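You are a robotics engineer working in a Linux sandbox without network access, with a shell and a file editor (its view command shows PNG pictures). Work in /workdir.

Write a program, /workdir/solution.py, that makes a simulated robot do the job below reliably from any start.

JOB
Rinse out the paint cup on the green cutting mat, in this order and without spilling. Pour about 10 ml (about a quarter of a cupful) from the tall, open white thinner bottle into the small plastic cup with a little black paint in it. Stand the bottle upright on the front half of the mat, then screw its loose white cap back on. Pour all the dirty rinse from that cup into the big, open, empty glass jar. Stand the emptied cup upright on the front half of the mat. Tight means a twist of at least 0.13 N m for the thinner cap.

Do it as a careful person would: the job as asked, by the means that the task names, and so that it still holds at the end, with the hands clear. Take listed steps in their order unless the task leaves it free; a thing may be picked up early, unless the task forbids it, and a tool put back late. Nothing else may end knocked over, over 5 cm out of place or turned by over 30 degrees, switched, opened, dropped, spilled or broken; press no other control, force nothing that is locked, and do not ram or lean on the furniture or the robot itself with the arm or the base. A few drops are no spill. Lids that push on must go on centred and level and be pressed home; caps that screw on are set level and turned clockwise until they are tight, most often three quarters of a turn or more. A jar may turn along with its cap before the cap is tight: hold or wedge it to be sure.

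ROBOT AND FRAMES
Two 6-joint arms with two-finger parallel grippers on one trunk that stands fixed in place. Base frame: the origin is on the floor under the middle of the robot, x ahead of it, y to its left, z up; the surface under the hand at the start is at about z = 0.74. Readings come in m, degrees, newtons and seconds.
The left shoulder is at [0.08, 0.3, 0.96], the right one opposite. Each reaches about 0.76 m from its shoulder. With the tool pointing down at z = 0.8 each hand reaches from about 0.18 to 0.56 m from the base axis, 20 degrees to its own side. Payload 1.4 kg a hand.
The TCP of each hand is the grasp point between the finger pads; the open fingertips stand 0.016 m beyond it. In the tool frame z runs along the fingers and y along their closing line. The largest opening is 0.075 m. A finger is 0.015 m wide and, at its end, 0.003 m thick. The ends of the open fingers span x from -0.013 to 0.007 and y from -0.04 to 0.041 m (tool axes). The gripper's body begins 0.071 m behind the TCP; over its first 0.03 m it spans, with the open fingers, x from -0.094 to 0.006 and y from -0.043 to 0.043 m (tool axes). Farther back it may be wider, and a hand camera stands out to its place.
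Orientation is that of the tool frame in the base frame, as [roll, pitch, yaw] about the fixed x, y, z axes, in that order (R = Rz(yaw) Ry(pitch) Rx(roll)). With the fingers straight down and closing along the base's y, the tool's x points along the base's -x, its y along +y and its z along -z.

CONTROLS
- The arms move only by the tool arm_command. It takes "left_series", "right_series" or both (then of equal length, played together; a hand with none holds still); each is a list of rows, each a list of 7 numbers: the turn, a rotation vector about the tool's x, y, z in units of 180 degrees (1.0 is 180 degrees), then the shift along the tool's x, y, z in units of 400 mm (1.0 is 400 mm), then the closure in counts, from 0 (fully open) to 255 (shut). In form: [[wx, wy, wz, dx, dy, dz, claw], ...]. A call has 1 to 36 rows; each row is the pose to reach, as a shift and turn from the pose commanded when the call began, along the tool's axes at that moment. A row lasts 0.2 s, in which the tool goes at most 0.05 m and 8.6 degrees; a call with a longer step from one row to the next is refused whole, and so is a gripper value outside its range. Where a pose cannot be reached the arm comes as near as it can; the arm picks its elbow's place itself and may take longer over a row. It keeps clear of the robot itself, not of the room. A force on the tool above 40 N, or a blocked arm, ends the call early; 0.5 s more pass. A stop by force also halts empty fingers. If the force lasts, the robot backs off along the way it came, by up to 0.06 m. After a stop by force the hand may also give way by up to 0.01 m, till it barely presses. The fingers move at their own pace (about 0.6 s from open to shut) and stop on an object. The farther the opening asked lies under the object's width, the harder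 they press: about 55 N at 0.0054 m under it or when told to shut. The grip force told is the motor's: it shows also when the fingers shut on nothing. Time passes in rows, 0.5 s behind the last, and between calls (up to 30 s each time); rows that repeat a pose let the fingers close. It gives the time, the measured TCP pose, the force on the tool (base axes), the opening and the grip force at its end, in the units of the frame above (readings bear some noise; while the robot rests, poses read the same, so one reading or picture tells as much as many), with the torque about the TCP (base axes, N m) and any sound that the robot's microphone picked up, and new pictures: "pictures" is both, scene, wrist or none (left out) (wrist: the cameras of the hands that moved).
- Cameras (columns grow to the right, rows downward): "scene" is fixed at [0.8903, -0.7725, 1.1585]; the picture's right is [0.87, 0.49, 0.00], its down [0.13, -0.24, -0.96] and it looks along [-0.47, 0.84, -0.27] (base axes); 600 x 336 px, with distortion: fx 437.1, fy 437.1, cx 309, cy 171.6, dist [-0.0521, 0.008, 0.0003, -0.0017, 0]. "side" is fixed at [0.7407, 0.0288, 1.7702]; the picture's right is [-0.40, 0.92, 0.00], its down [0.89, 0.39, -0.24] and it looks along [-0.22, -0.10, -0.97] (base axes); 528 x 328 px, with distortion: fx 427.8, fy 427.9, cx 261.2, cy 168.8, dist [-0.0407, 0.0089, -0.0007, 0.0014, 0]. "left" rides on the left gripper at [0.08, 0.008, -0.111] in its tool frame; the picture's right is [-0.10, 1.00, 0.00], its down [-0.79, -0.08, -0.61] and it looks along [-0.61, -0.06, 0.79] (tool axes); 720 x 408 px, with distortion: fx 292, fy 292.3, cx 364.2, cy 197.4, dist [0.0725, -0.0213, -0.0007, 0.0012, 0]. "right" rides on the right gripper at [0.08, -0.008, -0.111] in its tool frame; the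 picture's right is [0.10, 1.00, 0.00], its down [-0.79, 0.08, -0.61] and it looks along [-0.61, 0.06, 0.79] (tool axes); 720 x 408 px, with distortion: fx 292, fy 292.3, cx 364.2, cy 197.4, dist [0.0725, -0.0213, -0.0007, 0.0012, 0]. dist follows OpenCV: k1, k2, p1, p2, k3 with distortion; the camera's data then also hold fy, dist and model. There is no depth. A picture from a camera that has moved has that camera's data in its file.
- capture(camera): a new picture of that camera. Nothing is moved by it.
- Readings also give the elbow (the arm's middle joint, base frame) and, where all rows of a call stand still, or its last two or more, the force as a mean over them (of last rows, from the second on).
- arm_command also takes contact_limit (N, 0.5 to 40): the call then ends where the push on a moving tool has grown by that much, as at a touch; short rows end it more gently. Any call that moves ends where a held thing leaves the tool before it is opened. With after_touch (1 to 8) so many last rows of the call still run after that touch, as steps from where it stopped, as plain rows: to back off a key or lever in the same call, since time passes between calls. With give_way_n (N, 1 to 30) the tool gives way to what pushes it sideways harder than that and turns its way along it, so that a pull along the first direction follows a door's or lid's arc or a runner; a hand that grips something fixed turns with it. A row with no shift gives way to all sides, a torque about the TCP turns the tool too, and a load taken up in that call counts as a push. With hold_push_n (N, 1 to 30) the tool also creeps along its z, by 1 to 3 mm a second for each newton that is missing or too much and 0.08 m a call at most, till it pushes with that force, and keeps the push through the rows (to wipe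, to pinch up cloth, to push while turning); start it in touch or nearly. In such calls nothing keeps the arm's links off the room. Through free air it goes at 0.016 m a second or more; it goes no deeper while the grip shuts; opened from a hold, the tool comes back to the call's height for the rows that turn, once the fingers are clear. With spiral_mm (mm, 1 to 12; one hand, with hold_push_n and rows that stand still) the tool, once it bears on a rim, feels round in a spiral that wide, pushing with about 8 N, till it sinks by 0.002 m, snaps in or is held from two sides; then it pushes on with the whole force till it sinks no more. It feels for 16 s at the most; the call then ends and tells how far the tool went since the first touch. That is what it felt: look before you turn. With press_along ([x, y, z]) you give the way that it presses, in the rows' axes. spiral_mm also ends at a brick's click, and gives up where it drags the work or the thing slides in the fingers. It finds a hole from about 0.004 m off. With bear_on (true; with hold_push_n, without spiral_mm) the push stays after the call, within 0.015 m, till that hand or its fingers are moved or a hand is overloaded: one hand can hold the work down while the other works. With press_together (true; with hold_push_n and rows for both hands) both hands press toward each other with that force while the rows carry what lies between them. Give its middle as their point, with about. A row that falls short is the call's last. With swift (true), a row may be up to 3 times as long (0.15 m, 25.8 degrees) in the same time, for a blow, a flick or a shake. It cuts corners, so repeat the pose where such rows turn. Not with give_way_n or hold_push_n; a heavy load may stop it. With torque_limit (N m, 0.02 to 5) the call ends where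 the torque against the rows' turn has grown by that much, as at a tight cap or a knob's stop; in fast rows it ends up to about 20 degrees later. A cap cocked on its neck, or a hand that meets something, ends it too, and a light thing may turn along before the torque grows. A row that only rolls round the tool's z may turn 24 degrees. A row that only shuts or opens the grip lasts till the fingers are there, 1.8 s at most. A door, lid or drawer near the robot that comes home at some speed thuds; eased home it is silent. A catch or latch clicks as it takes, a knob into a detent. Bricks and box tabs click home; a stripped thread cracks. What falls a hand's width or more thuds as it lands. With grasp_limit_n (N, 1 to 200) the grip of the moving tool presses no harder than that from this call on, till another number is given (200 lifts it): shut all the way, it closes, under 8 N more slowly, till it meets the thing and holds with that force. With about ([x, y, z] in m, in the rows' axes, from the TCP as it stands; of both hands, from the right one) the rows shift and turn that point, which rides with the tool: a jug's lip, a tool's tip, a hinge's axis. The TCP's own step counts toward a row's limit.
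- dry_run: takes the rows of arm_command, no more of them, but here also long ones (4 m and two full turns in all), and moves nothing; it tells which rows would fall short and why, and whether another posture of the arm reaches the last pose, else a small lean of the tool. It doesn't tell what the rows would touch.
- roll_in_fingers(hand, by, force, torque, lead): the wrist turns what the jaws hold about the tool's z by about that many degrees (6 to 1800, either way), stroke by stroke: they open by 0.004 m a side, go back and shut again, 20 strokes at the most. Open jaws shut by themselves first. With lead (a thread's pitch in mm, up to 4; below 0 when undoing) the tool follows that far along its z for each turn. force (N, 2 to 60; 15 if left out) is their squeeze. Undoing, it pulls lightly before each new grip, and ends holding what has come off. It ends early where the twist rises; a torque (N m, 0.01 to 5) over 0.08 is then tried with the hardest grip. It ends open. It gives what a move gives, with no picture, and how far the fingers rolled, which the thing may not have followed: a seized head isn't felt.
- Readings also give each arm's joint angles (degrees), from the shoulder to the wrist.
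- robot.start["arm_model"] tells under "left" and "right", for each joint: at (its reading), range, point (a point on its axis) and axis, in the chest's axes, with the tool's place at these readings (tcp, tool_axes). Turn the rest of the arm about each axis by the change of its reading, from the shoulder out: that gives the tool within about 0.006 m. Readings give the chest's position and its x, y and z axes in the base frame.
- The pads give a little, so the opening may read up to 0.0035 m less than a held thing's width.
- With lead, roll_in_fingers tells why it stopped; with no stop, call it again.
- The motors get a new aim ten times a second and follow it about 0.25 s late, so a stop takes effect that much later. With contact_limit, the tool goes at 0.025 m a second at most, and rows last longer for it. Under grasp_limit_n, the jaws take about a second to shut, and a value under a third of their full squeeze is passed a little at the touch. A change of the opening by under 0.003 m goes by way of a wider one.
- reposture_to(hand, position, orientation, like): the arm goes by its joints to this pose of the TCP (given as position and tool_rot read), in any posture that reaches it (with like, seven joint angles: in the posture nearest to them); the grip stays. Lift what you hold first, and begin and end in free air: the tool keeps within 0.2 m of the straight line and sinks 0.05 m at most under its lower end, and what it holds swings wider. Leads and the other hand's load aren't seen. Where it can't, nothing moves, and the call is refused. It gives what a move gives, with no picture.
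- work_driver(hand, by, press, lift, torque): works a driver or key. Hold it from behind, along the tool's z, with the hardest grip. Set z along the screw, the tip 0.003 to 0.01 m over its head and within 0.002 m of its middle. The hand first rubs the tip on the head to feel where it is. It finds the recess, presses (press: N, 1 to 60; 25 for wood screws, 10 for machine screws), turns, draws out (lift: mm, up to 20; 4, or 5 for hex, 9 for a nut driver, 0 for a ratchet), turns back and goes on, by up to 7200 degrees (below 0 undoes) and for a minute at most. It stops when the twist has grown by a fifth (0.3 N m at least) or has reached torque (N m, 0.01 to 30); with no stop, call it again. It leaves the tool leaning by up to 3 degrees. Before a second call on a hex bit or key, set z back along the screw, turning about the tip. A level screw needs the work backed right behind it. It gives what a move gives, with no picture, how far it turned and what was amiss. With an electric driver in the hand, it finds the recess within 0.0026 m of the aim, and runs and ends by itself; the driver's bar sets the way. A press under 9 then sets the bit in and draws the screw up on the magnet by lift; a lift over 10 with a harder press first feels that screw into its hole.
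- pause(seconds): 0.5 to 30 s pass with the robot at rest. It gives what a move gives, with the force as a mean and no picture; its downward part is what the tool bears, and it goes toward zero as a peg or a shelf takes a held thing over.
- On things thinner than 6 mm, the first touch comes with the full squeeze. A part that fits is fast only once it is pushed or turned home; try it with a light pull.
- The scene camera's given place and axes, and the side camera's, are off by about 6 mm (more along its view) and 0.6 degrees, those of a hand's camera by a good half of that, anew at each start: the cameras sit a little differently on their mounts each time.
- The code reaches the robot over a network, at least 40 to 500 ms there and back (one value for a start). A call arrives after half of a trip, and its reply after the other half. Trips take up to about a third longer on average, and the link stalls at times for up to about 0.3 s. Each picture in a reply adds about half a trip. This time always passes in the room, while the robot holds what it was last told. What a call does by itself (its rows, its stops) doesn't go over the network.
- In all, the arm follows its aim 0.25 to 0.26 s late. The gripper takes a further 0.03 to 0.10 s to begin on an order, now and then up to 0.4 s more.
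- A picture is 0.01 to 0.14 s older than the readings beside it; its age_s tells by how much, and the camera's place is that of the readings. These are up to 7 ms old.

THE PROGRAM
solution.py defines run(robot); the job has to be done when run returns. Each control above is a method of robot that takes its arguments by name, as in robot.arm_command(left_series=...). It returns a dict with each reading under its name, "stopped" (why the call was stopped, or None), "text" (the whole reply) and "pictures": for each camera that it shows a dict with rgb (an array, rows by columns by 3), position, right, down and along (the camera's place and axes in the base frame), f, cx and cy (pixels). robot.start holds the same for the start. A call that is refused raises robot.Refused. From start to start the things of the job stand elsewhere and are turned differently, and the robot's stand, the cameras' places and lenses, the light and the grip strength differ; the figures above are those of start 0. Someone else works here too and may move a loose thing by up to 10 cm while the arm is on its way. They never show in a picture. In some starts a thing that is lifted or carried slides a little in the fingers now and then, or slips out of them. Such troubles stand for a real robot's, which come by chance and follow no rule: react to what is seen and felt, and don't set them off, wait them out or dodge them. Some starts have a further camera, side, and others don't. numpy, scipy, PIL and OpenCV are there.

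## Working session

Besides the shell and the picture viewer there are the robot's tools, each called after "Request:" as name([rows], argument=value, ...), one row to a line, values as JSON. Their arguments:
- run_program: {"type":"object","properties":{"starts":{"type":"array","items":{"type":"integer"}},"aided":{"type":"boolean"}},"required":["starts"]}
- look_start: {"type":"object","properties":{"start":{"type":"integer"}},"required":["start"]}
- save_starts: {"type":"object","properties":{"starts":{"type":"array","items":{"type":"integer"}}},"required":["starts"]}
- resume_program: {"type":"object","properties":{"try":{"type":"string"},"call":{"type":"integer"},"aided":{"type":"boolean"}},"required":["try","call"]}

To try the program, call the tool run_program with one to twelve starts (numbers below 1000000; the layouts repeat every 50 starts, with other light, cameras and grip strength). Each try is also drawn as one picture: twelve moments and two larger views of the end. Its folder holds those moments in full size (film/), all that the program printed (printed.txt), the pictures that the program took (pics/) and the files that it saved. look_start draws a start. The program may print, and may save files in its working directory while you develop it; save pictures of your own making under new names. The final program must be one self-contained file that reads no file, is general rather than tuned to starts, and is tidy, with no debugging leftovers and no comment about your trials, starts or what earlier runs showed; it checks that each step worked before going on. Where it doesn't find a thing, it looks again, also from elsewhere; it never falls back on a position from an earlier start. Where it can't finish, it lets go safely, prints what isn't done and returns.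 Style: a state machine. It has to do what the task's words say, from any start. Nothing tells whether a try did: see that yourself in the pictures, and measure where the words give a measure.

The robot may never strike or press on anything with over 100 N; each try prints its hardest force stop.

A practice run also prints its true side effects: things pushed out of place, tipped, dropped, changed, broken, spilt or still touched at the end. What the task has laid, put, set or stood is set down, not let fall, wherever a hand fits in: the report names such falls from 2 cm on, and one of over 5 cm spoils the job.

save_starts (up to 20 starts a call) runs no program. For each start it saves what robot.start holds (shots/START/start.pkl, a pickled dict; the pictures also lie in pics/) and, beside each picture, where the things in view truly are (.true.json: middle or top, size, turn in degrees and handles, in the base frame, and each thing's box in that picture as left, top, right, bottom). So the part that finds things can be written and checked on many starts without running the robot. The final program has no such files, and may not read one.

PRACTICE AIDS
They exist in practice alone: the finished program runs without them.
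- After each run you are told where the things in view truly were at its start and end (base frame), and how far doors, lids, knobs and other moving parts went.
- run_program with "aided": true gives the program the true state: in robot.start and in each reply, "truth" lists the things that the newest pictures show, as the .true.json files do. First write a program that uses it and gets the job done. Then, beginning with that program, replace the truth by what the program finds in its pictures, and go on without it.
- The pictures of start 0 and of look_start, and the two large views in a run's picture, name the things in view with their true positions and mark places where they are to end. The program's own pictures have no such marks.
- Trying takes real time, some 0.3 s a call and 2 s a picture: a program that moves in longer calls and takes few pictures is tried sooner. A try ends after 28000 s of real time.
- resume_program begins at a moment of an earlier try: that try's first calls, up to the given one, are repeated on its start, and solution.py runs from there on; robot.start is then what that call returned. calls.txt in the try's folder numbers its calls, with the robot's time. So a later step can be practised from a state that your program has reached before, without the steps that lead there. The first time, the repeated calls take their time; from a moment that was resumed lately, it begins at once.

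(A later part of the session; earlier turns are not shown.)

```bash
cd /workdir && cat src/a_base.py src/c_arm.py
```

```text
"""Rinse out a paint cup: pour thinner into it, cap the bottle, empty the cup into the jar.

Places are given in the mat's frame: its axes follow the printed grid, x and y are close to
those of the robot's base, and z is the height over the mat. Every picture from a hand camera
is located on that grid, which also calibrates the arm. The things are solids of revolution
and are found by their outlines. Lengths are in metres; angles are in degrees, except for
joint angles and rotation vectors, which are in radians.
"""
import heapq
import itertools
from collections import namedtuple

import cv2
import numpy as np
from scipy import ndimage
from scipy.spatial import cKDTree
from scipy.spatial.transform import Rotation

TABLE_HEIGHT = 0.742
GRID_PITCH = 0.0254
UP = np.array([0.0, 0.0, 1.0])


class Setback(Exception):
    """A step did not work; the state machine decides how to go on."""


class Stop(Setback):
    """The robot ended a move early."""


# --------------------------------------------------------------------------- geometry

def rotation(vector):
    return cv2.Rodrigues(np.asarray(vector, float).reshape(3, 1))[0]


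def rotation_vector(matrix):
    return Rotation.from_matrix(matrix).as_rotvec()


def about_y(degrees):
    return rotation([0, np.radians(degrees), 0])


def about_z(degrees):
    return rotation([0, 0, np.radians(degrees)])


def pose(axes, place):
    result = np.eye(4)
    result[:3, :3], result[:3, 3] = axes, place
    return result


def standing(xy, z=0.0):
    return pose(np.eye(3), [xy[0], xy[1], z])


def inverse(frame):
    return pose(frame[:3, :3].T, -frame[:3, :3].T @ frame[:3, 3])


def transform(frame, points):
    return np.asarray(points) @ frame[:3, :3].T + frame[:3, 3]


def shifted(frame, shift):
    return pose(frame[:3, :3], frame[:3, 3] + shift)


def turned(frame, turn, pivot):
    return pose(turn @ frame[:3, :3], pivot + turn @ (frame[:3, 3] - pivot))


def nudged(frame, twist):
    """The frame shifted by twist[:3] and turned about its own origin by twist[3:]."""
    return pose(rotation(twist[3:]) @ frame[:3, :3], frame[:3, 3] + twist[:3])


def twist_between(start, end):
    turn = cv2.Rodrigues(end[:3, :3] @ start[:3, :3].T)[0].ravel()
    return np.concatenate([end[:3, 3] - start[:3, 3], turn])


def unit(vectors):
    return vectors / (np.linalg.norm(vectors, axis=-1, keepdims=True) + 1e-12)


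def distance(a, b):
    return float(np.linalg.norm(np.subtract(a, b)))


def direction(heading):
    return about_z(heading)[:, 0]


def heading_of(vector):
    return float(np.degrees(np.arctan2(vector[1], vector[0])))


def tilt_of(frame):
    return float(np.degrees(np.arccos(np.clip(frame[2, 2], -1, 1))))


def facing(tool):
    """The heading of a hand that is held with its camera underneath or behind."""
    return heading_of(tool[:3, 2] - tool[:3, 0])


def tool_axes(heading, pitch):
    """Fingers along the heading, pitch below level, closing level, camera underneath."""
    return about_z(heading) @ about_y(90 + pitch)


def tool_at(place, heading, pitch, point=(0, 0, 0)):
    """The tool pose that has the given point of the tool frame at the place."""
    axes = tool_axes(heading, pitch)
    return pose(axes, place - axes @ point)


# --------------------------------------------------------------------------- arms

JOINTS = [0, 1, 3, 4, 5, 6]
# How far each joint trails its command while it slides against its friction.
FRICTION_LAG = np.radians([0.14, 0.65, 0.40, 0.22, 0.18, 0.20])
STIFFNESS = np.array([75, 75, 75, 17, 10, 8])  # N m a radian
# How far each link trails its motor.
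BACKLASH = np.radians([0.15, 0.04, 0.01, 0.01, 0.03, 0.03])
HAND_MIDDLE = np.array([-0.035, 0, -0.1])
# Calibration terms: the joints' offsets, sag and play, and twists of the arm's base and of the camera's seat.
OFFSET, SAG, PLAY, BASE, SEAT = (slice(first, first + 6) for first in range(0, 30, 6))
CALIBRATION_SPREAD = np.concatenate([np.radians([0.4, 0.7, 0.9, 2.5, 2.5, 2.5]), np.radians([0, 0.15, 0.15, 0.2, 0.1, 0]),
                                     np.radians([0.05, 0.03, 0.04, 0.05, 0.08, 0.08]),
                                     [0.0025, 0.0025, 0.002], np.radians([0.3, 0.5, 0]),
                                     [0.0006] * 3, np.radians([0.3] * 3)])
USUAL_SAG = np.radians([0, -0.27, 0, -0.35, -0.05, 0])
USUAL_LEAN = np.radians([0, -0.8, 0])


class Arm:
    """Kinematics and calibration of one arm. Joint angles q are true ones unless called a reading."""

    def __init__(self, side, start):
        self.side = side
        model = start["arm_model"][side]
        chest = pose(np.array(start["chest axes"]).T, start["chest position"] - TABLE_HEIGHT * UP)
        self.home = np.radians(model["at"])[JOINTS]
        self.limits = np.radians(model["range"])[JOINTS].T
        self.axes = unit(np.array(model["axis"])[JOINTS]) @ chest[:3, :3].T
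        self.points = transform(chest, np.array(model["point"])[JOINTS])
        self.home_tool = chest @ pose(Rotation.from_matrix(np.array(model["tool_axes"]).T).as_matrix(), model["tcp"])
        self.terms = np.concatenate([np.zeros(6), USUAL_SAG, np.zeros(9), USUAL_LEAN, np.zeros(6)])
        self.home_levers = self.levers(self.home[None], HAND_MIDDLE)
        # The readings are more nearly right about the TCP's place than about the tool's turn.
        spread = np.diag(CALIBRATION_SPREAD)
        spread[BASE][:3] -= self.chain(self.home[None])[1][0, :3] @ spread[OFFSET]
        self.covariance = spread @ spread.T
        self.reading, self.slack = self.home, np.zeros(6)
        self.read(start)
        self.mount = inverse(self.chain(self.reading[None], as_read=True)[0][0]) @ View(start["pictures"][side]).pose
        self.command, self.sliding = self.reading.copy(), np.zeros(6)
        self.claw = 0
        self.held, self.grip, self.width = None, None, None
        self.way_out = None
        self.lift, self.lift_point = 0.0, np.zeros(3)

    def chain(self, q, as_read=False):
        """Tool poses, Jacobians and points on the joint axes for rows of joint angles."""
        base = np.eye(4) if as_read else nudged(self.home_tool, self.terms[BASE]) @ inverse(self.home_tool)
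        turn, shift = np.tile(base[:3, :3], (len(q), 1, 1)), np.tile(base[:3, 3], (len(q), 1))
        axes, points = [], []
        for axis, point, angle in zip(self.axes, self.points, (q - self.home).T):
            axes.append(turn @ axis)
            points.append(turn @ point + shift)
            turn = turn @ Rotation.from_rotvec(angle[:, None] * axis).as_matrix()
            shift = points[-1] - turn @ point
        tools = np.tile(np.eye(4), (len(q), 1, 1))
        tools[:, :3, :3], tools[:, :3, 3] = turn, shift
        tools = tools @ self.home_tool
        axes, points = np.stack(axes, 1), np.stack(points, 1)
        slopes = np.concatenate([np.cross(axes, tools[:, None, :3, 3] - points), axes], 2)
        return tools, slopes.transpose(0, 2, 1), points

    def levers(self, q, point):
        """The lever arm, about each joint, of an upward force at a point of the tool frame."""
        tools, slopes, _ = self.chain(q)
        return slopes[:, 2] + np.einsum("nij,ni->nj", slopes[:, 3:], np.cross(tools[:, :3, :3] @ point, UP))

    def solve(self, goals):
        """Joint angles for tool poses, and by how many degrees each stays inside the arm's limits."""
        goals = np.array(goals).reshape(-1, 4, 4)
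        places = goals[:, :3, 3]
        q = np.tile(self.home, (len(goals), 1))
        reach, home_reach = places - self.points[0], self.home_tool[:3, 3] - self.points[0]
        q[:, 0] += self.axes[0, 2] * (np.arctan2(reach[:, 1], reach[:, 0]) - np.arctan2(*home_reach[1::-1]))
        low, high = self.limits.copy()
        low[2] = np.radians(22)  # keeps the elbow bent
        weights = np.array([1, 1, 1, 0.2, 0.2, 0.2])
        busy = np.ones(len(goals), bool)
        for _ in range(30):
            tools, slopes, _ = self.chain(q[busy])
            turns = Rotation.from_matrix(goals[busy, :3, :3] @ tools[:, :3, :3].transpose(0, 2, 1)).as_rotvec()
            miss = np.column_stack([places[busy] - tools[:, :3, 3], turns]) * weights
            size = np.linalg.norm(miss, axis=1)
            slopes = (slopes * weights[:, None]).transpose(0, 2, 1)
            damping = (1e-7 + 0.05 * size ** 2)[:, None, None] * np.eye(6)
            step = np.linalg.solve(slopes @ slopes.transpose(0, 2, 1) + damping, slopes @ miss[..., None])[..., 0]
            q[busy] = np.clip(q[busy] + step / np.maximum(1, 2 * np.abs(step).max(1, keepdims=True)), low, high)
            busy[busy] = size > 1e-4
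            if not busy.any():
                break
        return q, np.where(busy, -1, np.degrees(np.minimum(q - low, high - q).min(1)))

    def offsets(self, q):
        """True joint angles less their readings, and how that varies with the sag terms."""
        lever = (self.levers(q, HAND_MIDDLE) - self.home_levers) / 0.3
        return self.terms[OFFSET] + self.terms[SAG] * lever + self.terms[PLAY], lever

    def read(self, reply):
        joints = np.radians(reply[self.side + "_joint angles"])[JOINTS]
        tools, slopes, _ = self.chain(joints[None], as_read=True)
        slope = slopes[0, :3]
        miss = reply[self.side + "_position"] - TABLE_HEIGHT * UP - tools[0, :3, 3]
        joints += slope.T @ np.linalg.solve(slope @ slope.T + 0.02 * np.eye(3), miss)
        kept = np.ones(len(self.terms))
        kept[PLAY] = 0.95 * np.exp(-np.abs(joints - self.reading) / np.radians(15))
        self.terms *= kept
        self.covariance = self.covariance * np.outer(kept, kept) + np.diag((1 - kept ** 2) * CALIBRATION_SPREAD ** 2)
        self.reading, self.slack = joints, np.clip(self.slack + joints - self.reading, -BACKLASH, BACKLASH)
        self.opening = reply[self.side + "_gripper_width"]
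        self.force = np.array(reply[self.side + "_force"])
        self.torque = np.array(reply[self.side + "_ft_torque"])

    @property
    def q(self):
        return self.reading - self.slack + self.offsets(self.reading[None])[0][0]

    @property
    def tool(self):
        return self.chain(self.q[None])[0][0]

    @property
    def load(self):
        """The pose of the held thing."""
        return self.tool @ self.grip

    @property
    def still_holds(self):
        return self.held is not None and abs(self.opening - self.width) < 0.005

    def camera_for(self, tool):
        return tool @ nudged(np.eye(4), self.terms[SEAT]) @ self.mount

    def camera_slope(self):
        """How the camera's pose changes with the calibration terms."""
        tool, slope = self.tool, np.zeros((6, len(self.terms)))
        joints = self.chain(self.q[None])[1][0]
        slope[:, OFFSET] = slope[:, PLAY] = joints
        slope[:, SAG] = joints * self.offsets(self.reading[None])[1]
        slope[:, BASE] = np.eye(6)
        slope[:3, BASE][:, 3:] = np.cross(np.eye(3), (tool - self.home_tool)[:3, 3]).T
        slope[:, SEAT] = np.kron(np.eye(2), tool[:3, :3])
        slope[:3] += np.cross(slope[3:].T, (self.camera_for(tool) - tool)[:3, 3]).T
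        return slope

    def learn(self, camera, noise):
        """Adjusts the calibration to a measured camera pose with the covariance noise."""
        before = self.terms.copy()
        for _ in range(3):
            slope = self.camera_slope()
            gain = self.covariance @ slope.T @ np.linalg.inv(slope @ self.covariance @ slope.T + noise)
            miss = twist_between(self.camera_for(self.tool), camera)
            self.terms = before + gain @ (miss + slope @ (self.terms - before))
        self.covariance = self.covariance - gain @ slope @ self.covariance

    def locate(self, picture, origin):
        """Makes a view of a picture from this hand, and learns from the grid in it.

        origin is a crossing of the grid; the first picture that shows the grid fixes it.
        """
        view = View(picture)
        view.pose = self.camera_for(self.tool)
        slope = self.camera_slope()
        floor = np.diag([0.0001] * 3 + [0.0003] * 3) ** 2
        found = locate_on_grid(view, slope @ self.covariance @ slope.T + floor)
        if found:
            camera, information, crossing = found
            noise = np.linalg.inv(information + np.eye(6)) + floor
            # Turn and height come first: they tell which cell of the grid lies under the camera.
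            self.learn(camera, 4 * noise + np.diag([1, 1, 0, 0, 0, 0]))
            slide = (self.camera_for(self.tool) - camera)[:2, 3]
            origin = crossing + slide if origin is None else origin
            slide += off_grid(origin - crossing - slide)
            self.learn(shifted(camera, [*slide, 0]), noise)
        view.pose, view.on_grid = self.camera_for(self.tool), bool(found)
        view.attach(self.tool, self.opening)
        return view, origin

    def commands(self, path):
        """What to command so that the soft joints follow the path despite their friction.

        The tool then also pulls upward with self.lift newtons at self.lift_point.
        """
        readings, result = path - self.offsets(path)[0], []
        for previous, reading in zip([self.reading - self.slack, *readings], readings):
            self.sliding = np.clip(self.sliding + (reading - previous) / np.radians(0.15), -1, 1)
            result.append(reading + (FRICTION_LAG + BACKLASH) * self.sliding)
        return result + self.lift * self.levers(path, self.lift_point) / STIFFNESS

    def rows(self, commands):
        tools = self.chain(np.vstack([self.command, commands]), as_read=True)[0]
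        steps = inverse(tools[0]) @ tools[1:]
        return [[*map(float, rotation_vector(step[:3, :3]) / np.pi), *map(float, step[:3, 3] / 0.4), self.claw]
                for step in steps]

    def timed(self, route, pace):
        """Joint angles, one set a row, that run through the route with a soft start and stop.

        At pace 1 the tool goes up to 0.035 m or 6 degrees in a row.
        """
        route = np.vstack([self.q, route])
        fine = np.vstack([np.linspace(a, b, 12, endpoint=False) for a, b in zip(route, route[1:])] + [route[-1]])
        tools = self.chain(fine)[0]
        twists = np.array([twist_between(a, b) for a, b in zip(tools, tools[1:])])
        effort = np.max([np.linalg.norm(twists[:, :3], axis=1) / 0.035,
                         np.linalg.norm(twists[:, 3:], axis=1) / np.radians(6),
                         np.abs(np.diff(fine, axis=0)).max(1) / np.radians(10)], 0)
        along = np.concatenate([[0], np.cumsum(effort / pace + 1e-9)])
        count = int(along[-1] + min(3, 1 + 3 * along[-1]))
        speeds = np.minimum(np.minimum(np.arange(count), np.arange(count)[::-1]) + 1, 3)
        marks = np.cumsum(speeds) / speeds.sum() * along[-1]
        return np.column_stack([np.interp(marks, along, joint) for joint in fine.T])


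def straight(start, end, point=(0, 0, 0)):
    """Poses from start (left out) to end that carry the given point of the frame along a line."""
    a, b = transform(start, point), transform(end, point)
    turn = twist_between(start, end)[3:]
    count = int(max(distance(a, b) / 0.015, np.linalg.norm(turn) / np.radians(6))) + 1
    result = []
    for share in np.arange(1, count + 1) / count:
        axes = rotation(share * turn) @ start[:3, :3]
        result.append(pose(axes, a + share * (b - a) - axes @ point))
    return result


def through(*poses):
    return [step for start, end in zip(poses, poses[1:]) for step in straight(start, end)]


class Body:
    """Moves the arms and takes their pictures."""

    def __init__(self, robot):
        self.robot = robot
        self.left, self.right = self.arms = [Arm(side, robot.start) for side in ("left", "right")]
        self.origin = None

    def other(self, arm):
        return self.left if arm is self.right else self.right

    def send(self, commands, **options):
        series = {arm.side + "_series": arm.rows(rows) for arm, rows in commands.items()}
        try:
            reply = self.robot.arm_command(**series, **options)
        except self.robot.Refused as refusal:
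            raise Setback(f"a move was refused ({refusal})") from refusal
        for arm in self.arms:
            arm.read(reply)
        for arm, rows in commands.items():
            arm.command = np.array(arm.reading if reply["stopped"] else rows[-1])
        return reply

    def play(self, paths, learn=0.5, rest=0, **options):
        """Plays timed paths. The share learn of a miss at their end is made up for from then on."""
        count = max(map(len, paths.values())) + rest
        paths = {arm: np.pad(path, ((0, count - len(path)), (0, 0)), "edge") for arm, path in paths.items()}
        commands = {arm: arm.commands(path) for arm, path in paths.items()}
        for first in range(0, count, 36):
            reply = self.send({arm: rows[first:first + 36] for arm, rows in commands.items()}, **options)
            if reply["stopped"]:
                raise Stop(reply["stopped"])
        for arm, path in paths.items():
            arm.command += learn * np.clip(arm.q - path[-1], -0.02, 0.02)
        return reply

    def follow(self, arm, poses, pace=1.0, **options):
        route, margins = arm.solve(poses)
        if margins.min() < 0:
            raise Setback(f"the {arm.side} arm cannot reach along its way")
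        return self.play({arm: arm.timed(route, pace)}, **options)

    def move(self, arm, goal, pace=1.0, **options):
        return self.follow(arm, straight(arm.tool, goal), pace, **options)

    def wait(self, arm, rows=2, **options):
        return self.send({arm: np.tile(arm.command, (rows, 1))}, **options)

    def set_grip(self, arm, opening, force=200):
        arm.claw = int(round(255 * (1 - opening / FULL_OPENING)))
        if self.wait(arm, grasp_limit_n=force)["stopped"]:
            self.wait(arm)

    def look(self, arm, picture=None):
        picture = picture or self.robot.capture(camera=arm.side)["pictures"][arm.side]
        view, self.origin = arm.locate(picture, self.origin)
        return view
```

```bash
cd /workdir && cat src/d_world.py; cat dev/k7.py dev/k3.py
```

```text
# --------------------------------------------------------------------------- what is on the mat

SHAPES = {"bottle": BOTTLE, "cap": CAP, "cup": CUP, "spare cup": CUP, "jar": JAR}
# The least outline score and the least support of a fit at which a shape counts as found.
EVIDENCE = {BOTTLE: (0.3, 0.42), CAP: (0.65, 0.58), CUP: (0.35, 0.55), JAR: (0.3, 0.48)}
CELL = GRID_PITCH / 10


def cells_in(low, high, step=CELL):
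    return np.stack(np.meshgrid(np.arange(low[0], high[0], step), np.arange(low[1], high[1], step), [0.0],
                                indexing="ij"), -1)[:, :, 0]


def mat_bounds(views):
    """The corners of the green patch on the table."""
    cells = cells_in((0.2, -0.7), (1.0, 0.7), 0.004)
    votes = np.zeros(cells.shape[:2])
    for view in views:
        votes += view.sees(cells) * (view.at(view.mat, cells) - 0.3)
    labels, count = ndimage.label(ndimage.binary_opening(votes > 0, iterations=2))
    sizes = np.bincount(labels.ravel(), minlength=2)[1:]
    if sizes.max() < 500:
        raise Setback("the mat is not seen")
    patch = np.isin(labels, 1 + np.nonzero(sizes > 0.2 * sizes.max())[0])
    xs, ys = cells[patch.sum(1) > 12, 0, 0], cells[0, patch.sum(0) > 6, 1]
    return np.array([xs[0], ys[0]]), np.array([xs[-1], ys[-1]])


def outline_scores(views, shape, places):
    """For each place, how well the views show the shape standing there against the mat."""
    scores = np.full(len(places), -1.0)
    opaque = shape in (BOTTLE, CAP)
    cloud = shape.surface[::7] * (0.8, 0.8, 0.9)
    alive = np.arange(len(places))
    for view in views:
        covered = view.sample(view.pale, view.project(places[alive, None] + cloud), outside=1) > 0.4
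        alive = alive[covered.mean(1) > (0.85 if opaque else 0.5)]
    total, count = np.zeros(len(alive)), np.zeros(len(alive))
    for view in views if len(alive) else []:
        points, tangents = (part[:, shape.kinds != CREASE][:, ::3] for part in shape.edges(view.pose[:3, 3] - places[alive]))
        points = points + places[alive, None]
        pixels, normals = edge_pixels(view, points, tangents)
        inner, middle, outer = (view.sample(view.pale, pixels + k * normals) for k in (-2, 0, 3))
        line = shape.kinds[shape.kinds != CREASE][::3] == LINE
        merit = np.clip((np.where(line, middle, np.maximum(inner, middle) / 2 + inner / 2) - outer) / 0.3, -1, 1)
        bright = view.sample(view.smooth, pixels - 2.5 * normals).min(-1) > 90
        if opaque:
            merit = np.where(bright, merit + 0.15, -0.3)
        elif shape is JAR:
            merit = np.where(bright, np.minimum(merit, 0), merit)
        seen = view.sees(points)
        total += (merit * seen).sum(1)
        count += np.maximum(seen.sum(1), 0.6 * seen.shape[1])
    scores[alive] = total / np.maximum(count, 1)
    return scores


def find_standing(views, shape, low, high):
    """The poses at which the shape is seen standing between two corners, the surest first."""
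    least_score, least_support = EVIDENCE[shape]
    places = cells_in(low, high).reshape(-1, 3)
    scores = outline_scores(views, shape, places)
    found = []
    for _ in range(6):
        best = scores.argmax()
        if scores[best] < least_score:
            break
        frame, support = fit_shape(views, shape, standing(places[best]), 0.002)
        if support > least_support:
            found.append((scores[best] + support, frame))
        scores[np.linalg.norm(places - places[best], axis=1) < 1.6 * shape.radius] = -1
    return [frame for _, frame in sorted(found, key=lambda item: -item[0])]


def bottom_brightness(views, frame):
    """How bright a cup's bottom is, at its darkest, against the mat around it."""
    middle = frame[:3, 3]
    return min((np.median(view.at(view.smooth, middle + 0.008 * RING + 0.004 * UP)[:, 1])
                / np.median(view.at(view.smooth, middle + 0.04 * RING)[:, 1])
                for view in views if view.sees(middle)), default=np.inf)


def liquid_in(view, frame):
    """The millilitres in a standing cup, from how far up the liquid hides the mat behind its far wall."""
    middle, eye, step = frame[:3, 3], view.pose[:3, 3], 0.0002
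    levels = np.arange(0.001, 0.033, step)
    radii = CUP.radius_at(levels) - 0.0009
    wall = np.array([direction(heading_of(middle - eye) + aside) for aside in range(-60, 61, 3)])
    points = middle + radii[:, None, None] * wall + levels[:, None, None] * UP
    at_rim = points + (eye - points) * (CUP.height - points[..., 2:]) / (eye[2] - points[..., 2:])
    red, green, _ = np.moveaxis(view.at(view.smooth, points), -1, 0)
    usable = (np.abs(np.linalg.norm((at_rim - middle)[..., :2], axis=-1) - CUP.radius) > 0.004) & (red < 170)
    redness = red / (green + 3)
    pool = np.median(view.at(view.smooth, middle + 0.007 * RING + 0.003 * UP), 0)
    dry, wet = np.percentile(redness[usable], 20), pool[0] / (pool[1] + 3)
    votes = (np.clip((redness - dry) / max(wet - dry, 0.15), 0, 1) - 0.55) * usable * view.sees(points)
    merit = np.cumsum(votes.sum(1))
    count = int(np.average(np.arange(len(levels)), weights=np.exp((merit - merit.max()) / 6)))
    return float(1e6 * np.pi * step * (radii[:count] ** 2).sum())


class Bench:
    """What is known of the mat and of the things on it."""

    VOXEL = 2 * CELL

    def __init__(self, low, high):
        self.low, self.high = low, high
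        self.things = {}
        self.corner, self.field = np.zeros(3), np.ones((2, 2, 2))

    @property
    def middle(self):
        """The middle of the mat's front half."""
        return np.array([self.low[0] + 0.12, (self.low[1] + self.high[1]) / 2, 0])

    def vanished(self, view):
        """The things in whose place the view shows the bare mat."""
        def bare(shape, frame):
            points = transform(frame, shape.surface * (0.8, 0.8, 0.9))
            return np.mean(view.sees(points) & (view.at(view.pale, points) < 0.42)) > (0.5 if shape is JAR else 0.25)

        return [name for name, frame in self.things.items() if bare(SHAPES[name], frame)]

    def take_stock(self, views, names, clean_cup_near=None):
        """Finds the named things anew; one that is merely hidden keeps its place.

        The paint cup is the darker one, or, once emptied, the one nearer to where it was last.
        """
        gone = {name for view in views for name in self.vanished(view)}
        found = {}
        for shape in (BOTTLE, CAP, CUP, JAR):
            wanted = [name for name in names if SHAPES[name] is shape]
            frames = [frame for frame in (find_standing(views, shape, self.low - 0.05, self.high + 0.05) if wanted else [])
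                      if all(distance(frame[:2, 3], other[:2, 3]) > shape.radius + SHAPES[name].radius - 0.01
                             for name, other in found.items())]
            if "cup" in wanted and clean_cup_near is not None:
                frames = sorted(frames[:2], key=lambda frame: distance(frame[:2, 3], clean_cup_near[:2]))
            elif "cup" in wanted:
                frames = sorted(frames[:2], key=lambda frame: bottom_brightness(views, frame))
                if frames and bottom_brightness(views, frames[0]) > 1.15:
                    wanted.remove("cup")
            found.update(zip(wanted, frames))
        self.things = {**{name: frame for name, frame in self.things.items() if name not in gone}, **found}

    def map_clutter(self, views):
        """Space is free where some view shows the bare mat through it, and above that."""
        def clear(points):
            return np.any([view.sees(points) & (view.at(view.mat, points) > 0.5) for view in views], 0)

        cells = cells_in(self.low - 0.16, self.high + 0.2, self.VOXEL)
        known = [transform(frame, SHAPES[name].surface) for name, frame in self.things.items()]
        explained = np.array([view.at(view.silhouette(known), cells) > 0.5 for view in views])
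        seen = np.array([view.sees(cells) for view in views])
        inside = np.all((cells[..., :2] > self.low + 0.008) & (cells[..., :2] < self.high - 0.008), -1)
        covered = inside & ~clear(cells) & ((seen & ~explained).any(0) | ~explained.any(0))
        labels, _ = ndimage.label(covered, np.ones((3, 3)))
        covered &= np.bincount(labels.ravel())[labels] > 4
        heights = np.full(covered.shape, -1.0)
        for z in np.arange(0.005, 0.245, 0.005):
            heights[covered] = z
            covered[covered] = ~clear(cells[covered] + z * UP)
        # Off the mat nothing proves space free, so it counts as taken, but for the aisle at the left.
        x, y = cells[..., 0], cells[..., 1]
        heights[(x > self.low[0]) & ((x > self.high[0]) | (y < self.low[1]) | (y > self.high[1] + 0.15))] = 0.18
        solid = np.arange(0, 0.32, self.VOXEL) <= heights[..., None]
        self.corner, self.field = cells[0, 0], (ndimage.distance_transform_edt(~solid) - 0.5) * self.VOXEL

    def clutter_gap(self, points):
        voxels = np.moveaxis((points - self.corner) / self.VOXEL, -1, 0)
        return ndimage.map_coordinates(self.field, voxels, order=1, mode="nearest")

    def table_gap(self, points):
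        beside = np.maximum(self.low[0] - points[..., 0], points[..., 1] - self.high[1]) - 0.015
        return np.where(beside > 0, np.hypot(beside, np.maximum(points[..., 2], 0)), points[..., 2])

    def on_front_half(self, places, margin=0.0):
        x, y = np.moveaxis(places - self.middle, -1, 0)[:2]
        return (np.abs(x) < 0.1 - margin) & (np.abs(y) < (self.high[1] - self.low[1]) / 2 - 0.065 - margin)


from h import *
def replay_views(n,s):
    """(call index, arm side, view, log entries) with the present calibration code"""
    r=Replay(n,s); d=runlog(n,s); b=Body(r); out=[]
    for arm in b.arms:
        nominal=arm.chain(arm.reading[None],True)[0][0]; arm.mount=inverse(nominal)@View(r.start['pictures'][arm.side]).pose
    reps=[r.arm_command(),r.arm_command()]
    views=[]
    for arm in b.arms:
        arm.mount=fit_mount([x['pictures'][arm.side] for x in reps],arm.mount)
        for x in reps: arm.read(x); views.append(b.look(arm,x['pictures'][arm.side]))
    for i,(name,k,rep) in enumerate(d['calls'][2:],3):
        rep=getattr(r,name)()
        if name=='capture':
            arm=b.left if k['camera']=='left' else b.right
            logs=[l for l in d['log'] if l['call']==i]
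            if logs and logs[0]['label']=='level' : continue
            v=b.look(arm,rep['pictures'][arm.side]); out.append((i,arm.side,v,logs))
        else:
            for arm in b.arms: arm.read(rep)
    return b,views,out
if __name__=='__main__':
  ims=[]
  for s in (0,2,3):
    b,views,out=replay_views(10,s)
    bench=Bench(*mat_bounds(views)); bench.take_stock(views,list(SHAPES)); place=bench.things['bottle']; off=place[:2,3]-tr(s)['bottle']; print(s,off.round(4),[np.degrees(a.terms[BASE][3:5]).round(2) for a in b.arms])
    end={0:(0.508,-0.295),2:(0.45,-0.308),3:(0.455,-0.238)}[s]; rec=[]
    for i,side,v,logs in out:
        if logs and logs[0]['label']=='confirm' and logs[0]['args'][0]=='bottle':
            p=place if i<30 else standing(end+off)
            f,sup=fit_shape([v],BOTTLE,p,0.004,0.005,0.5,0.1); print(i,side,v.on_grid,round(sup,2),((transform(f,0.1*UP)-transform(p,0.1*UP))*1000).round(1),round(tilt_of(f),1)); rec.append((v,f))
            if i<8 and i>5 or 72<i<88:
                az=heading_of(v.pose[:3,3]-f[:3,3]); zs=np.arange(0.18,0.04,-0.00025)
                P=np.array([[BOTTLE.radius_at(z)*direction(az+a)+z*UP for a in range(-70,71,1)] for z in zs])
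                im=np.ascontiguousarray(v.at(v.rgb,transform(f,P)).astype(np.uint8))
                for z in range(50,180,10): cv2.putText(im,f'-{z}',(0,int((180-z)*4)+4),0,0.35,(255,255,0))
                ims.append(im)
  mont(ims,6,'/workdir/v/a.png')
from h import *
def level(view, frame, dbg=None):
    levels = np.arange(0.001, 0.03, 0.0002)
    radii = CUP.radius_at(levels) - 0.0009
    middle=frame[:3,3]
    behind = heading_of(middle - view.pose[:3, 3])
    wall = np.array([direction(behind + aside) for aside in range(-60, 61, 3)])
    points = middle + radii[:, None, None] * wall + levels[:, None, None] * UP
    crossing = points + (view.pose[:3,3]-points)*((CUP.height-points[...,2:])/(view.pose[2,3]-points[...,2:]))
    usable = np.abs(np.linalg.norm((crossing-middle)[...,:2],axis=-1)-0.0225)>0.004
    pale = view.at(view.pale, points)
    usable &= view.at(view.smooth, points)[...,0]<170
    low=np.percentile(pale[usable],15)
    votes=(np.clip((pale-low)/(1-low),0,1)-0.6)*usable
    k=np.cumsum(votes.sum(1)).argmax()
    if dbg is not None:
        a=view.at(view.smooth,points); b=np.dstack([np.clip((pale-0.3)/0.7,0,1)*255]*3); b[~usable]*=(1,0.4,0.4); b[k,::2]=(0,0,255)
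        dbg.append(cv2.resize(np.hstack([a*1.5,b]).clip(0,255).astype(np.uint8)[::-1],(220,200),interpolation=0))
    return float(np.pi * (radii[:k] ** 2).sum() * 200),low
ims=[]
for s,idx in ((2,[15,16,37,38,39,40,41]),(3,[15,33,34,35,36,37,38]),(0,[15,32,33,34,35,36,37])):
    d=runlog(10,s)
    print(s,[round(level(unpack(l['view']),l['frame'])[0],1) for l in d['log'] if l['label']=='level'])
    for i in idx:
        l=d['log'][i]; ml,low=level(unpack(l['view']),l['frame'],ims); cv2.putText(ims[-1],f'{s}:{i} {ml:.1f} {low:.2f}',(2,14),0,0.5,(255,255,0))
mont(ims,7,'/workdir/v/a.png')
```

```bash
cd /workdir && cat src/e_plan.py
```

```text
# --------------------------------------------------------------------------- room for the arms

AMPLE_ROOM, GOOD_ROOM, LEAST_ROOM = 0.025, 0.018, 0.006
# Balls (x, y, z, radius) that cover the palm, the motors, and the camera with its boom.
HAND_BALLS = np.array([(x, y, -0.077, 0.016) for x in np.linspace(-0.08, -0.008, 4) for y in (-0.036, -0.012, 0.012, 0.036)]
                      + [(-0.044, 0, z, 0.036) for z in (-0.115, -0.145, -0.175)] + [(-0.1, 0, -0.17, 0.036)]
                      + [(x, y, -0.135 + 0.25 * x, 0.014) for x in (0, 0.025, 0.05) for y in (-0.014, 0.014)]
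                      + [(0.086, y, -0.118, 0.021) for y in (-0.01, 0.01)])


def finger_balls(opening):
    balls = []
    for z in (0.015, 0.006, -0.004, -0.014, -0.024, -0.034, -0.045, -0.062):
        back, thick = (np.interp(-z, -FINGER_SECTIONS[:, 0], FINGER_SECTIONS[:, k]) for k in (1, 2))
        balls += [(x, side * (opening + thick) / 2, z, thick / 2) for side in (-1, 1)
                  for x in np.linspace(FINGER_FRONT - thick / 3, back + thick / 2, int(2.5 - back / 0.025))]
    return np.array(balls)


def arm_balls(arm, q, opening, load=()):
    """Centres, for each row of q, and radii of the balls that cover fingers, load, hand and forearm."""
    tools, _, joints = arm.chain(q)
    local = np.vstack([finger_balls(opening), np.pad(np.reshape(load, (-1, 3)), ((0, 0), (0, 1))), HAND_BALLS])
    hand = local[:, :3] @ tools[:, :3, :3].transpose(0, 2, 1) + tools[:, None, :3, 3]
    forearm = np.linspace(joints[:, 3], joints[:, 2], 8, axis=1)
    return np.concatenate([hand, forearm], 1), np.append(local[:, 3], [0.045] * 8)


class Space:
    """The room that one arm has among the things, the clutter and the other arm.

    held names what it carries, and grip is that thing's pose in the tool frame.
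    """

    def __init__(self, bench, arm, things, other_balls=None, held=None, grip=None):
        self.bench, self.arm, self.things, self.other_balls = bench, arm, things, other_balls
        self.held, self.grip = held, grip

    def holding(self, name, grip):
        things = {key: frame for key, frame in self.things.items() if key != name}
        return Space(self.bench, self.arm, things, self.other_balls, name, grip)

    def beside(self, other_balls):
        return Space(self.bench, self.arm, self.things, other_balls, self.held, self.grip)

    def sweep(self, tools, opening=None):
        """Balls that cover the arm in all of these poses."""
        centres, radii = self.balls(self.arm.solve(tools)[0], opening)
        return centres.reshape(1, -1, 3), np.tile(radii, len(centres))

    def balls(self, q, opening=None):
        shape = SHAPES.get(self.held)
        load = transform(self.grip, shape.surface) if shape else ()
        return arm_balls(self.arm, q, opening or (2 * shape.radius if shape else FULL_OPENING), load)

    def gaps(self, points, spared=None, count=None):
        """How far points lie from all but the table; the first count of them may touch the spared thing."""
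        gaps = self.bench.clutter_gap(points)
        for name, frame in self.things.items():
            gap = SHAPES[name].gap(transform(inverse(frame), points))
            if name == spared:
                gap[..., :count] = 1
                gap += 0.012
            gaps = np.minimum(gaps, gap)
        if self.other_balls:
            centres, radii = self.other_balls
            apart, nearest = cKDTree(centres[0]).query(points, 4, distance_upper_bound=0.12)
            gaps = np.minimum(gaps, (apart - np.append(radii, 0)[nearest]).min(-1))
        return gaps

    def clearance(self, q, touching=None, opening=None):
        """The least gap for each row of q. The fingers and the load may touch the table and the named thing."""
        centres, radii = self.balls(q, opening)
        delicate = len(radii) - len(HAND_BALLS) - 8
        table = self.bench.table_gap(centres)
        table[:, :delicate] += AMPLE_ROOM if touching else 0
        return (np.minimum(table, self.gaps(centres, touching, delicate)) - radii).min(1)

    def room(self, courses, touching=None, opening=None):
        """For each course of tool poses, the least clearance; a joint near its limit counts as little."""
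        courses = np.array(courses)
        room = np.full(len(courses), AMPLE_ROOM)
        for step in reversed(range(courses.shape[1])):
            alive = np.nonzero(room > LEAST_ROOM)[0]
            if len(alive):
                q, margins = self.arm.solve(courses[alive, step])
                room[alive] = np.minimum(room[alive], 0.002 * margins)
                alive, q = alive[margins > 0], q[margins > 0]
            if len(alive):
                room[alive] = np.minimum(room[alive], self.clearance(q, touching, opening))
        return room

    def route(self, goal, least_height=0.0):
        """Joint angles along a free way to the tool pose: direct if it can be, else up and over."""
        start, arm = self.arm.tool, self.arm
        ends, margins = arm.solve(goal)
        if margins[0] < 0:
            raise Setback(f"the {arm.side} arm cannot reach its goal")
        first_gap, last_gap = self.clearance(np.vstack([arm.q, ends]))
        for back, height in sorted(itertools.product((0, 0.07, 0.14), np.arange(least_height, 0.42, 0.02)), key=sum):
            vias = [shifted(end, max(0, height - end[2, 3]) * UP + back * unit((arm.points[0] - end[:3, 3]) * (1, 1, 0)))
                    for end in (start, goal)]
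            if self.held:
                route, margins = arm.solve(through(start, *vias, goal))
            else:
                (rise, first), (descent, last) = arm.solve(straight(start, vias[0])), arm.solve(straight(vias[1], goal))
                route, margins = np.vstack([rise, np.linspace(rise[-1], descent[0], 30), descent]), np.append(first, last)
            # Near a tight end the way may be as tight, but it has to open up from there.
            places = arm.chain(route)[0][:, :3, 3]
            needed = np.minimum(first_gap + 0.2 * np.linalg.norm(places - start[:3, 3], axis=1),
                                last_gap + 0.2 * np.linalg.norm(places - goal[:3, 3], axis=1)) - 0.006
            if margins[1:].min() >= 0 and np.all(self.clearance(route) > np.minimum(needed, 0.018)):
                return route
        raise Setback(f"there is no free way for the {arm.side} arm")


# --------------------------------------------------------------------------- plans

# A way to grasp: the tool's point that goes on the thing's axis, at which heights and pitches,
# the way in (along the heading and up), and the squeeze in newtons.
Grasp = namedtuple("Grasp", "point heights pitches approach force")
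WEIGHTS = {"bottle": 2.0, "cap": 0.0, "cup": 0.15}
GRASPS = {"bottle": Grasp((0, 0, -0.002), (0.105, 0.115, 0.095), (18, 23, 12), (-0.075, 0.015), 40),
          "cap": Grasp((0.002, 0, 0.0105), (0.0105,), (54, 47, 62, 70), (-0.03, 0.05), 20),
          "cup": Grasp((-0.005, 0, 0.003), (0.033,), (50, 42, 60, 75), (-0.04, 0.045), 12)}
STEADYING = Grasp((0, 0, 0.004), (0.055, 0.065, 0.075), (14, 19, 9), (-0.06, 0.012), 40)
Reach = namedtuple("Reach", "arm before tool")
Choice = namedtuple("Choice", "merit value")
CARRY_HEIGHT = 0.05
READY_TILT = 45
POUR_TILTS = np.array([0, 20, 40, 55, 70, 80, 90, 100, 108])


def first_choice(choices):
    """The best of the choices, or the first that has good room."""
    best = None
    for choice in filter(None, choices):
        best = choice if best is None or choice.merit > best.merit else best
        if best.merit >= GOOD_ROOM:
            break
    return best


def weakest(choice, *conditions):
    """The choice, rated by the worst of it and of what must go with it."""
    return Choice(min(each.merit for each in (choice, *conditions)), choice.value) if choice and all(conditions) else None


def decided(choice, purpose):
    if not choice:
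        raise Setback(f"there is no room to {purpose}")
    return choice.value


def ranked(values, room, penalties):
    """The values that have enough room, by their room less their penalty."""
    merits = room - penalties
    return [Choice(merits[k], values[k]) for k in np.argsort(-merits) if room[k] > LEAST_ROOM]


def choose(values, room, penalties):
    return first_choice(ranked(values, room, penalties))


def bearing(arm, place):
    return heading_of(place[:2] - arm.points[0, :2])


def plan_grasp(space, name, grasp, pitches=None):
    """The tool poses before and at the grasp."""
    place = space.things[name][:3, 3]
    courses, penalties = [], []
    for swing, (rank, height), pitch in itertools.product(range(-72, 73, 8), enumerate(grasp.heights),
                                                          pitches or grasp.pitches):
        heading = bearing(space.arm, place) + swing
        tool = tool_at(place + height * UP, heading, pitch, grasp.point)
        away = grasp.approach[0] * direction(heading) + grasp.approach[1] * UP
        courses.append([shifted(tool, away), shifted(tool, away / 2), tool, shifted(tool, CARRY_HEIGHT * UP)])
        penalties.append(1e-4 * abs(swing) + 0.001 * (rank + grasp.pitches.index(pitch)))
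    return choose([Reach(space.arm, *course[::2]) for course in courses], space.room(courses, name), np.array(penalties))


class Pour(namedtuple("Pour", "vessel target place heading spin")):
    """A way to pour from one shape into another that stands at a place.

    The vessel tilts toward the heading and is spun about its own axis by spin.
    """

    def at(self, tilt):
        """The vessel's pose, with its lip as low as leaves a safe gap."""
        vessel, target = self.vessel, self.target
        axes = about_z(self.heading) @ about_y(tilt)
        lip = self.place + (target.height + 0.014) * UP - 0.25 * target.profile[-1, 0] * direction(self.heading)
        frame = pose(axes, lip - axes @ (vessel.profile[-1, 0], 0, vessel.height))
        points = transform(frame, vessel.surface) - self.place
        aside = np.hypot(points[:, 0], points[:, 1]) - target.radius
        floor = np.maximum(np.interp(aside, (0.002, 0.01, 0.05), (target.height + 0.012, target.height, 0.014)),
                           np.interp(tilt, (READY_TILT, 70), (CARRY_HEIGHT, 0)))
        return pose(axes @ about_z(self.spin), frame[:3, 3] + max(0, (floor - points[:, 2]).max()) * UP)


def plan_pours(space, target):
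    """Ways to pour from the held vessel: which way to tilt it, and over which part of its rim."""
    place, release = space.things[target][:3, 3], inverse(space.grip)
    shape, ahead = SHAPES[space.held], facing(release)
    # A cup's fingers flank its rim, so it must pour between them.
    sides = range(-48, 49, 16) if shape is CUP else (-120, -105, -90, -75, -60, -45, 45, 60, 75, 90, 105, 120)
    pours, courses, penalties = [], [], []
    for heading in range(0, 360, 10):
        pour = Pour(shape, SHAPES[target], place, heading, 0)
        frames = np.array([pour.at(tilt) for tilt in POUR_TILTS])
        for side in sides:
            pours.append(pour._replace(spin=side - ahead))
            courses.append(frames @ pose(about_z(side - ahead), 0) @ release)
            across = abs(direction(heading) @ direction(bearing(space.arm, place)))
            penalties.append(0.003 * across + (3e-6 * side ** 2 if shape is CUP else 5e-5 * abs(abs(side) - 75)))
    return ranked(pours, space.room(courses, target), np.array(penalties))


def plan_pour(space, target, other):
    """The best way to pour; from the bottle, it must be one that the other arm can watch."""
    pours = plan_pours(space, target)
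    if space.held == "cup":
        return first_choice(pours)
    watching = Space(space.bench, other, space.things)
    return first_choice(weakest(pour, plan_watch(watching, space, pour.value)) for pour in pours[:30])


def plan_take_and_pour(space, name, target, other):
    """A grasp of the vessel with which it can then be poured into the target."""
    def with_pour(grasp):
        holding = space.holding(name, inverse(grasp.value.tool) @ space.things[name])
        return weakest(grasp, plan_pour(holding, target, other))

    grasps = (plan_grasp(space, name, GRASPS[name], [pitch]) for pitch in GRASPS[name].pitches)
    return first_choice(map(with_pour, filter(None, grasps)))


def plan_set_down(space, site):
    """The pose in which the held thing is best stood on the site."""
    release = inverse(space.grip)
    ahead = bearing(space.arm, site) - facing(release)
    swings = np.arange(-72, 73, 12)
    frames = [pose(about_z(ahead + swing), site) for swing in swings]
    courses = [[shifted(frame @ release, 0.03 * UP), frame @ release] for frame in frames]
    exits = [[backed_off(course[1], GRASPS[space.held])] for course in courses]
    empty = Space(space.bench, space.arm, space.things, space.other_balls)
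    return choose(frames, np.minimum(space.room(courses, space.held, FULL_OPENING), empty.room(exits, space.held)),
                  1e-4 * np.abs(swings))


def backed_off(tool, grasp):
    return shifted(tool, grasp.approach[0] * direction(facing(tool)) + grasp.approach[1] * UP)


def free_sites(space, radius):
    """Places on the front half of the mat for a thing of this radius, and the bare mat around each."""
    bench = space.bench
    sites = cells_in(bench.low + (0.04, 0), bench.high, 0.015).reshape(-1, 3)
    sites = sites[bench.on_front_half(sites, 0.015)]
    spare = np.minimum(space.gaps(sites), space.gaps(sites + 0.036 * UP)) - radius
    return sites[spare > 0.008], spare[spare > 0.008]


def plan_site(space, *prospects):
    """Where to stand the held thing. Each prospect plans a later step for the things as they then stand."""
    def test(stage, frame):
        if stage == 0:
            return plan_set_down(space, frame[:3, 3])
        return weakest(Choice(1, frame), prospects[stage - 1]({**space.things, space.held: frame}))

    # Best first: a site is only tested further while no other promises more.
    queue = [(-min(spare - 0.003, GOOD_ROOM), 0, distance(site, space.arm.tool[:3, 3]), rank, standing(site))
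             for rank, (site, spare) in enumerate(zip(*free_sites(space, SHAPES[space.held].radius)))]
    heapq.heapify(queue)
    while queue:
        bound, passed, way, rank, frame = heapq.heappop(queue)
        if -passed > len(prospects):
            return Choice(-bound, frame)
        if choice := test(-passed, frame):
            heapq.heappush(queue, (max(bound, -choice.merit), passed - 1, way, rank, choice.value))
    return None


# Heights of the cap's lower edge when it hovers over the neck, is set on it and is screwed home.
CAP_HOVER, CAP_SET, CAP_HOME = 0.195, 0.169, 0.166
STROKE = 60
Capping = namedtuple("Capping", "arm pitch heading hold")


def stroke_pose(place, heading, pitch, lift=0.0):
    return tool_at(place + (CAP_HOME + 0.0065 + lift) * UP, heading, pitch, GRASPS["cap"].point)


def plan_capping(space, holder, pitches):
    """For each pitch, the heading at which the strokes begin, and the other arm's low grasp of the bottle."""
    steadying = Space(space.bench, holder, space.things)
    hold = plan_grasp(steadying, "bottle", STEADYING)
    place, swings = space.things["bottle"][:3, 3], np.arange(-48, 49, 8)
    headings = bearing(space.arm, place) + STROKE / 2 + swings
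    for pitch in pitches if hold else ():
        courses = [[stroke_pose(place, heading - turn, pitch, lift)
                    for turn, lift in ((0, 0.04), (STROKE, 0.04), (STROKE / 2, 0), (0, 0), (STROKE, 0))]
                   for heading in headings]
        room = space.beside(steadying.sweep(hold.value.tool, 2 * BOTTLE.radius)).room(courses, "bottle", 0.05)
        yield weakest(choose([Capping(space.arm, pitch, heading, hold.value) for heading in headings],
                             room, 1e-4 * np.abs(swings)), hold)


def plan_take_cap(space, holder):
    """A grasp of the cap with which it can be screwed on while the other arm steadies the bottle."""
    grasp = GRASPS["cap"]
    return first_choice(weakest(plan_grasp(space, "cap", grasp, [capping.value.pitch]), capping)
                        for capping in filter(None, plan_capping(space, holder, grasp.pitches)))


def look_pose(arm, target, reach, elevation, heading, dip=15):
    """The tool pose whose camera sees the target dip degrees under the middle of its picture."""
    camera = target - reach * (about_z(heading) @ about_y(elevation))[:, 0]
    return tool_at(camera, heading, elevation + 37.7 - dip, arm.mount[:3, 3])


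def plan_look(space, target, subject, reach, elevation, heading, passing=None):
    """A pose, near the one asked for, from which the camera has a free sight of the subject at the target.

    The pose also keeps clear of the balls in passing, which may block the sight.
    """
    options = np.array(list(itertools.product((1, 1.15, 1.3, 1.5, 1.75, 2), (0, -16, -8, 8, 16),
                                              range(-60, 61, 15), (15, 24))))
    tools = np.array([look_pose(space.arm, target, reach * further, elevation + higher, heading + aside, dip)
                      for further, higher, aside, dip in options])
    sight = np.linspace(target, (tools @ space.arm.mount)[:, :3, 3], 30, axis=1)[:, 3:]
    room = space.beside(passing or space.other_balls).room(tools[:, None])
    if subject:
        room = np.minimum(room, space.gaps(sight, subject).min(1) - 0.008)
    return choose(tools, room, np.abs(options - (1, 0, 0, 15)) @ (0.012, 2e-4, 1e-4, 1e-4))


def plan_watch(space, pourer, pour):
    """Where the free hand sees into the cup while the bottle is poured; pourer is the other hand's space."""
    tools = np.array([pour.at(tilt) for tilt in range(READY_TILT, 100, 9)]) @ inverse(pourer.grip)
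    return plan_look(space.beside(pourer.sweep(tools[-3:])), pour.place + 0.012 * UP, "cup", 0.27, 47,
                     pour.heading + 180, pourer.sweep(tools))


def rest_pose(arm, middle):
    """Drawn back to the arm's own side, with the camera on the mat."""
    camera = arm.points[0] * (1, 1, 0) + (0.16, 0.11 * np.sign(arm.points[0, 1]), 0.35)
    return tool_at(camera, heading_of(middle - camera), 50, arm.mount[:3, 3])
```

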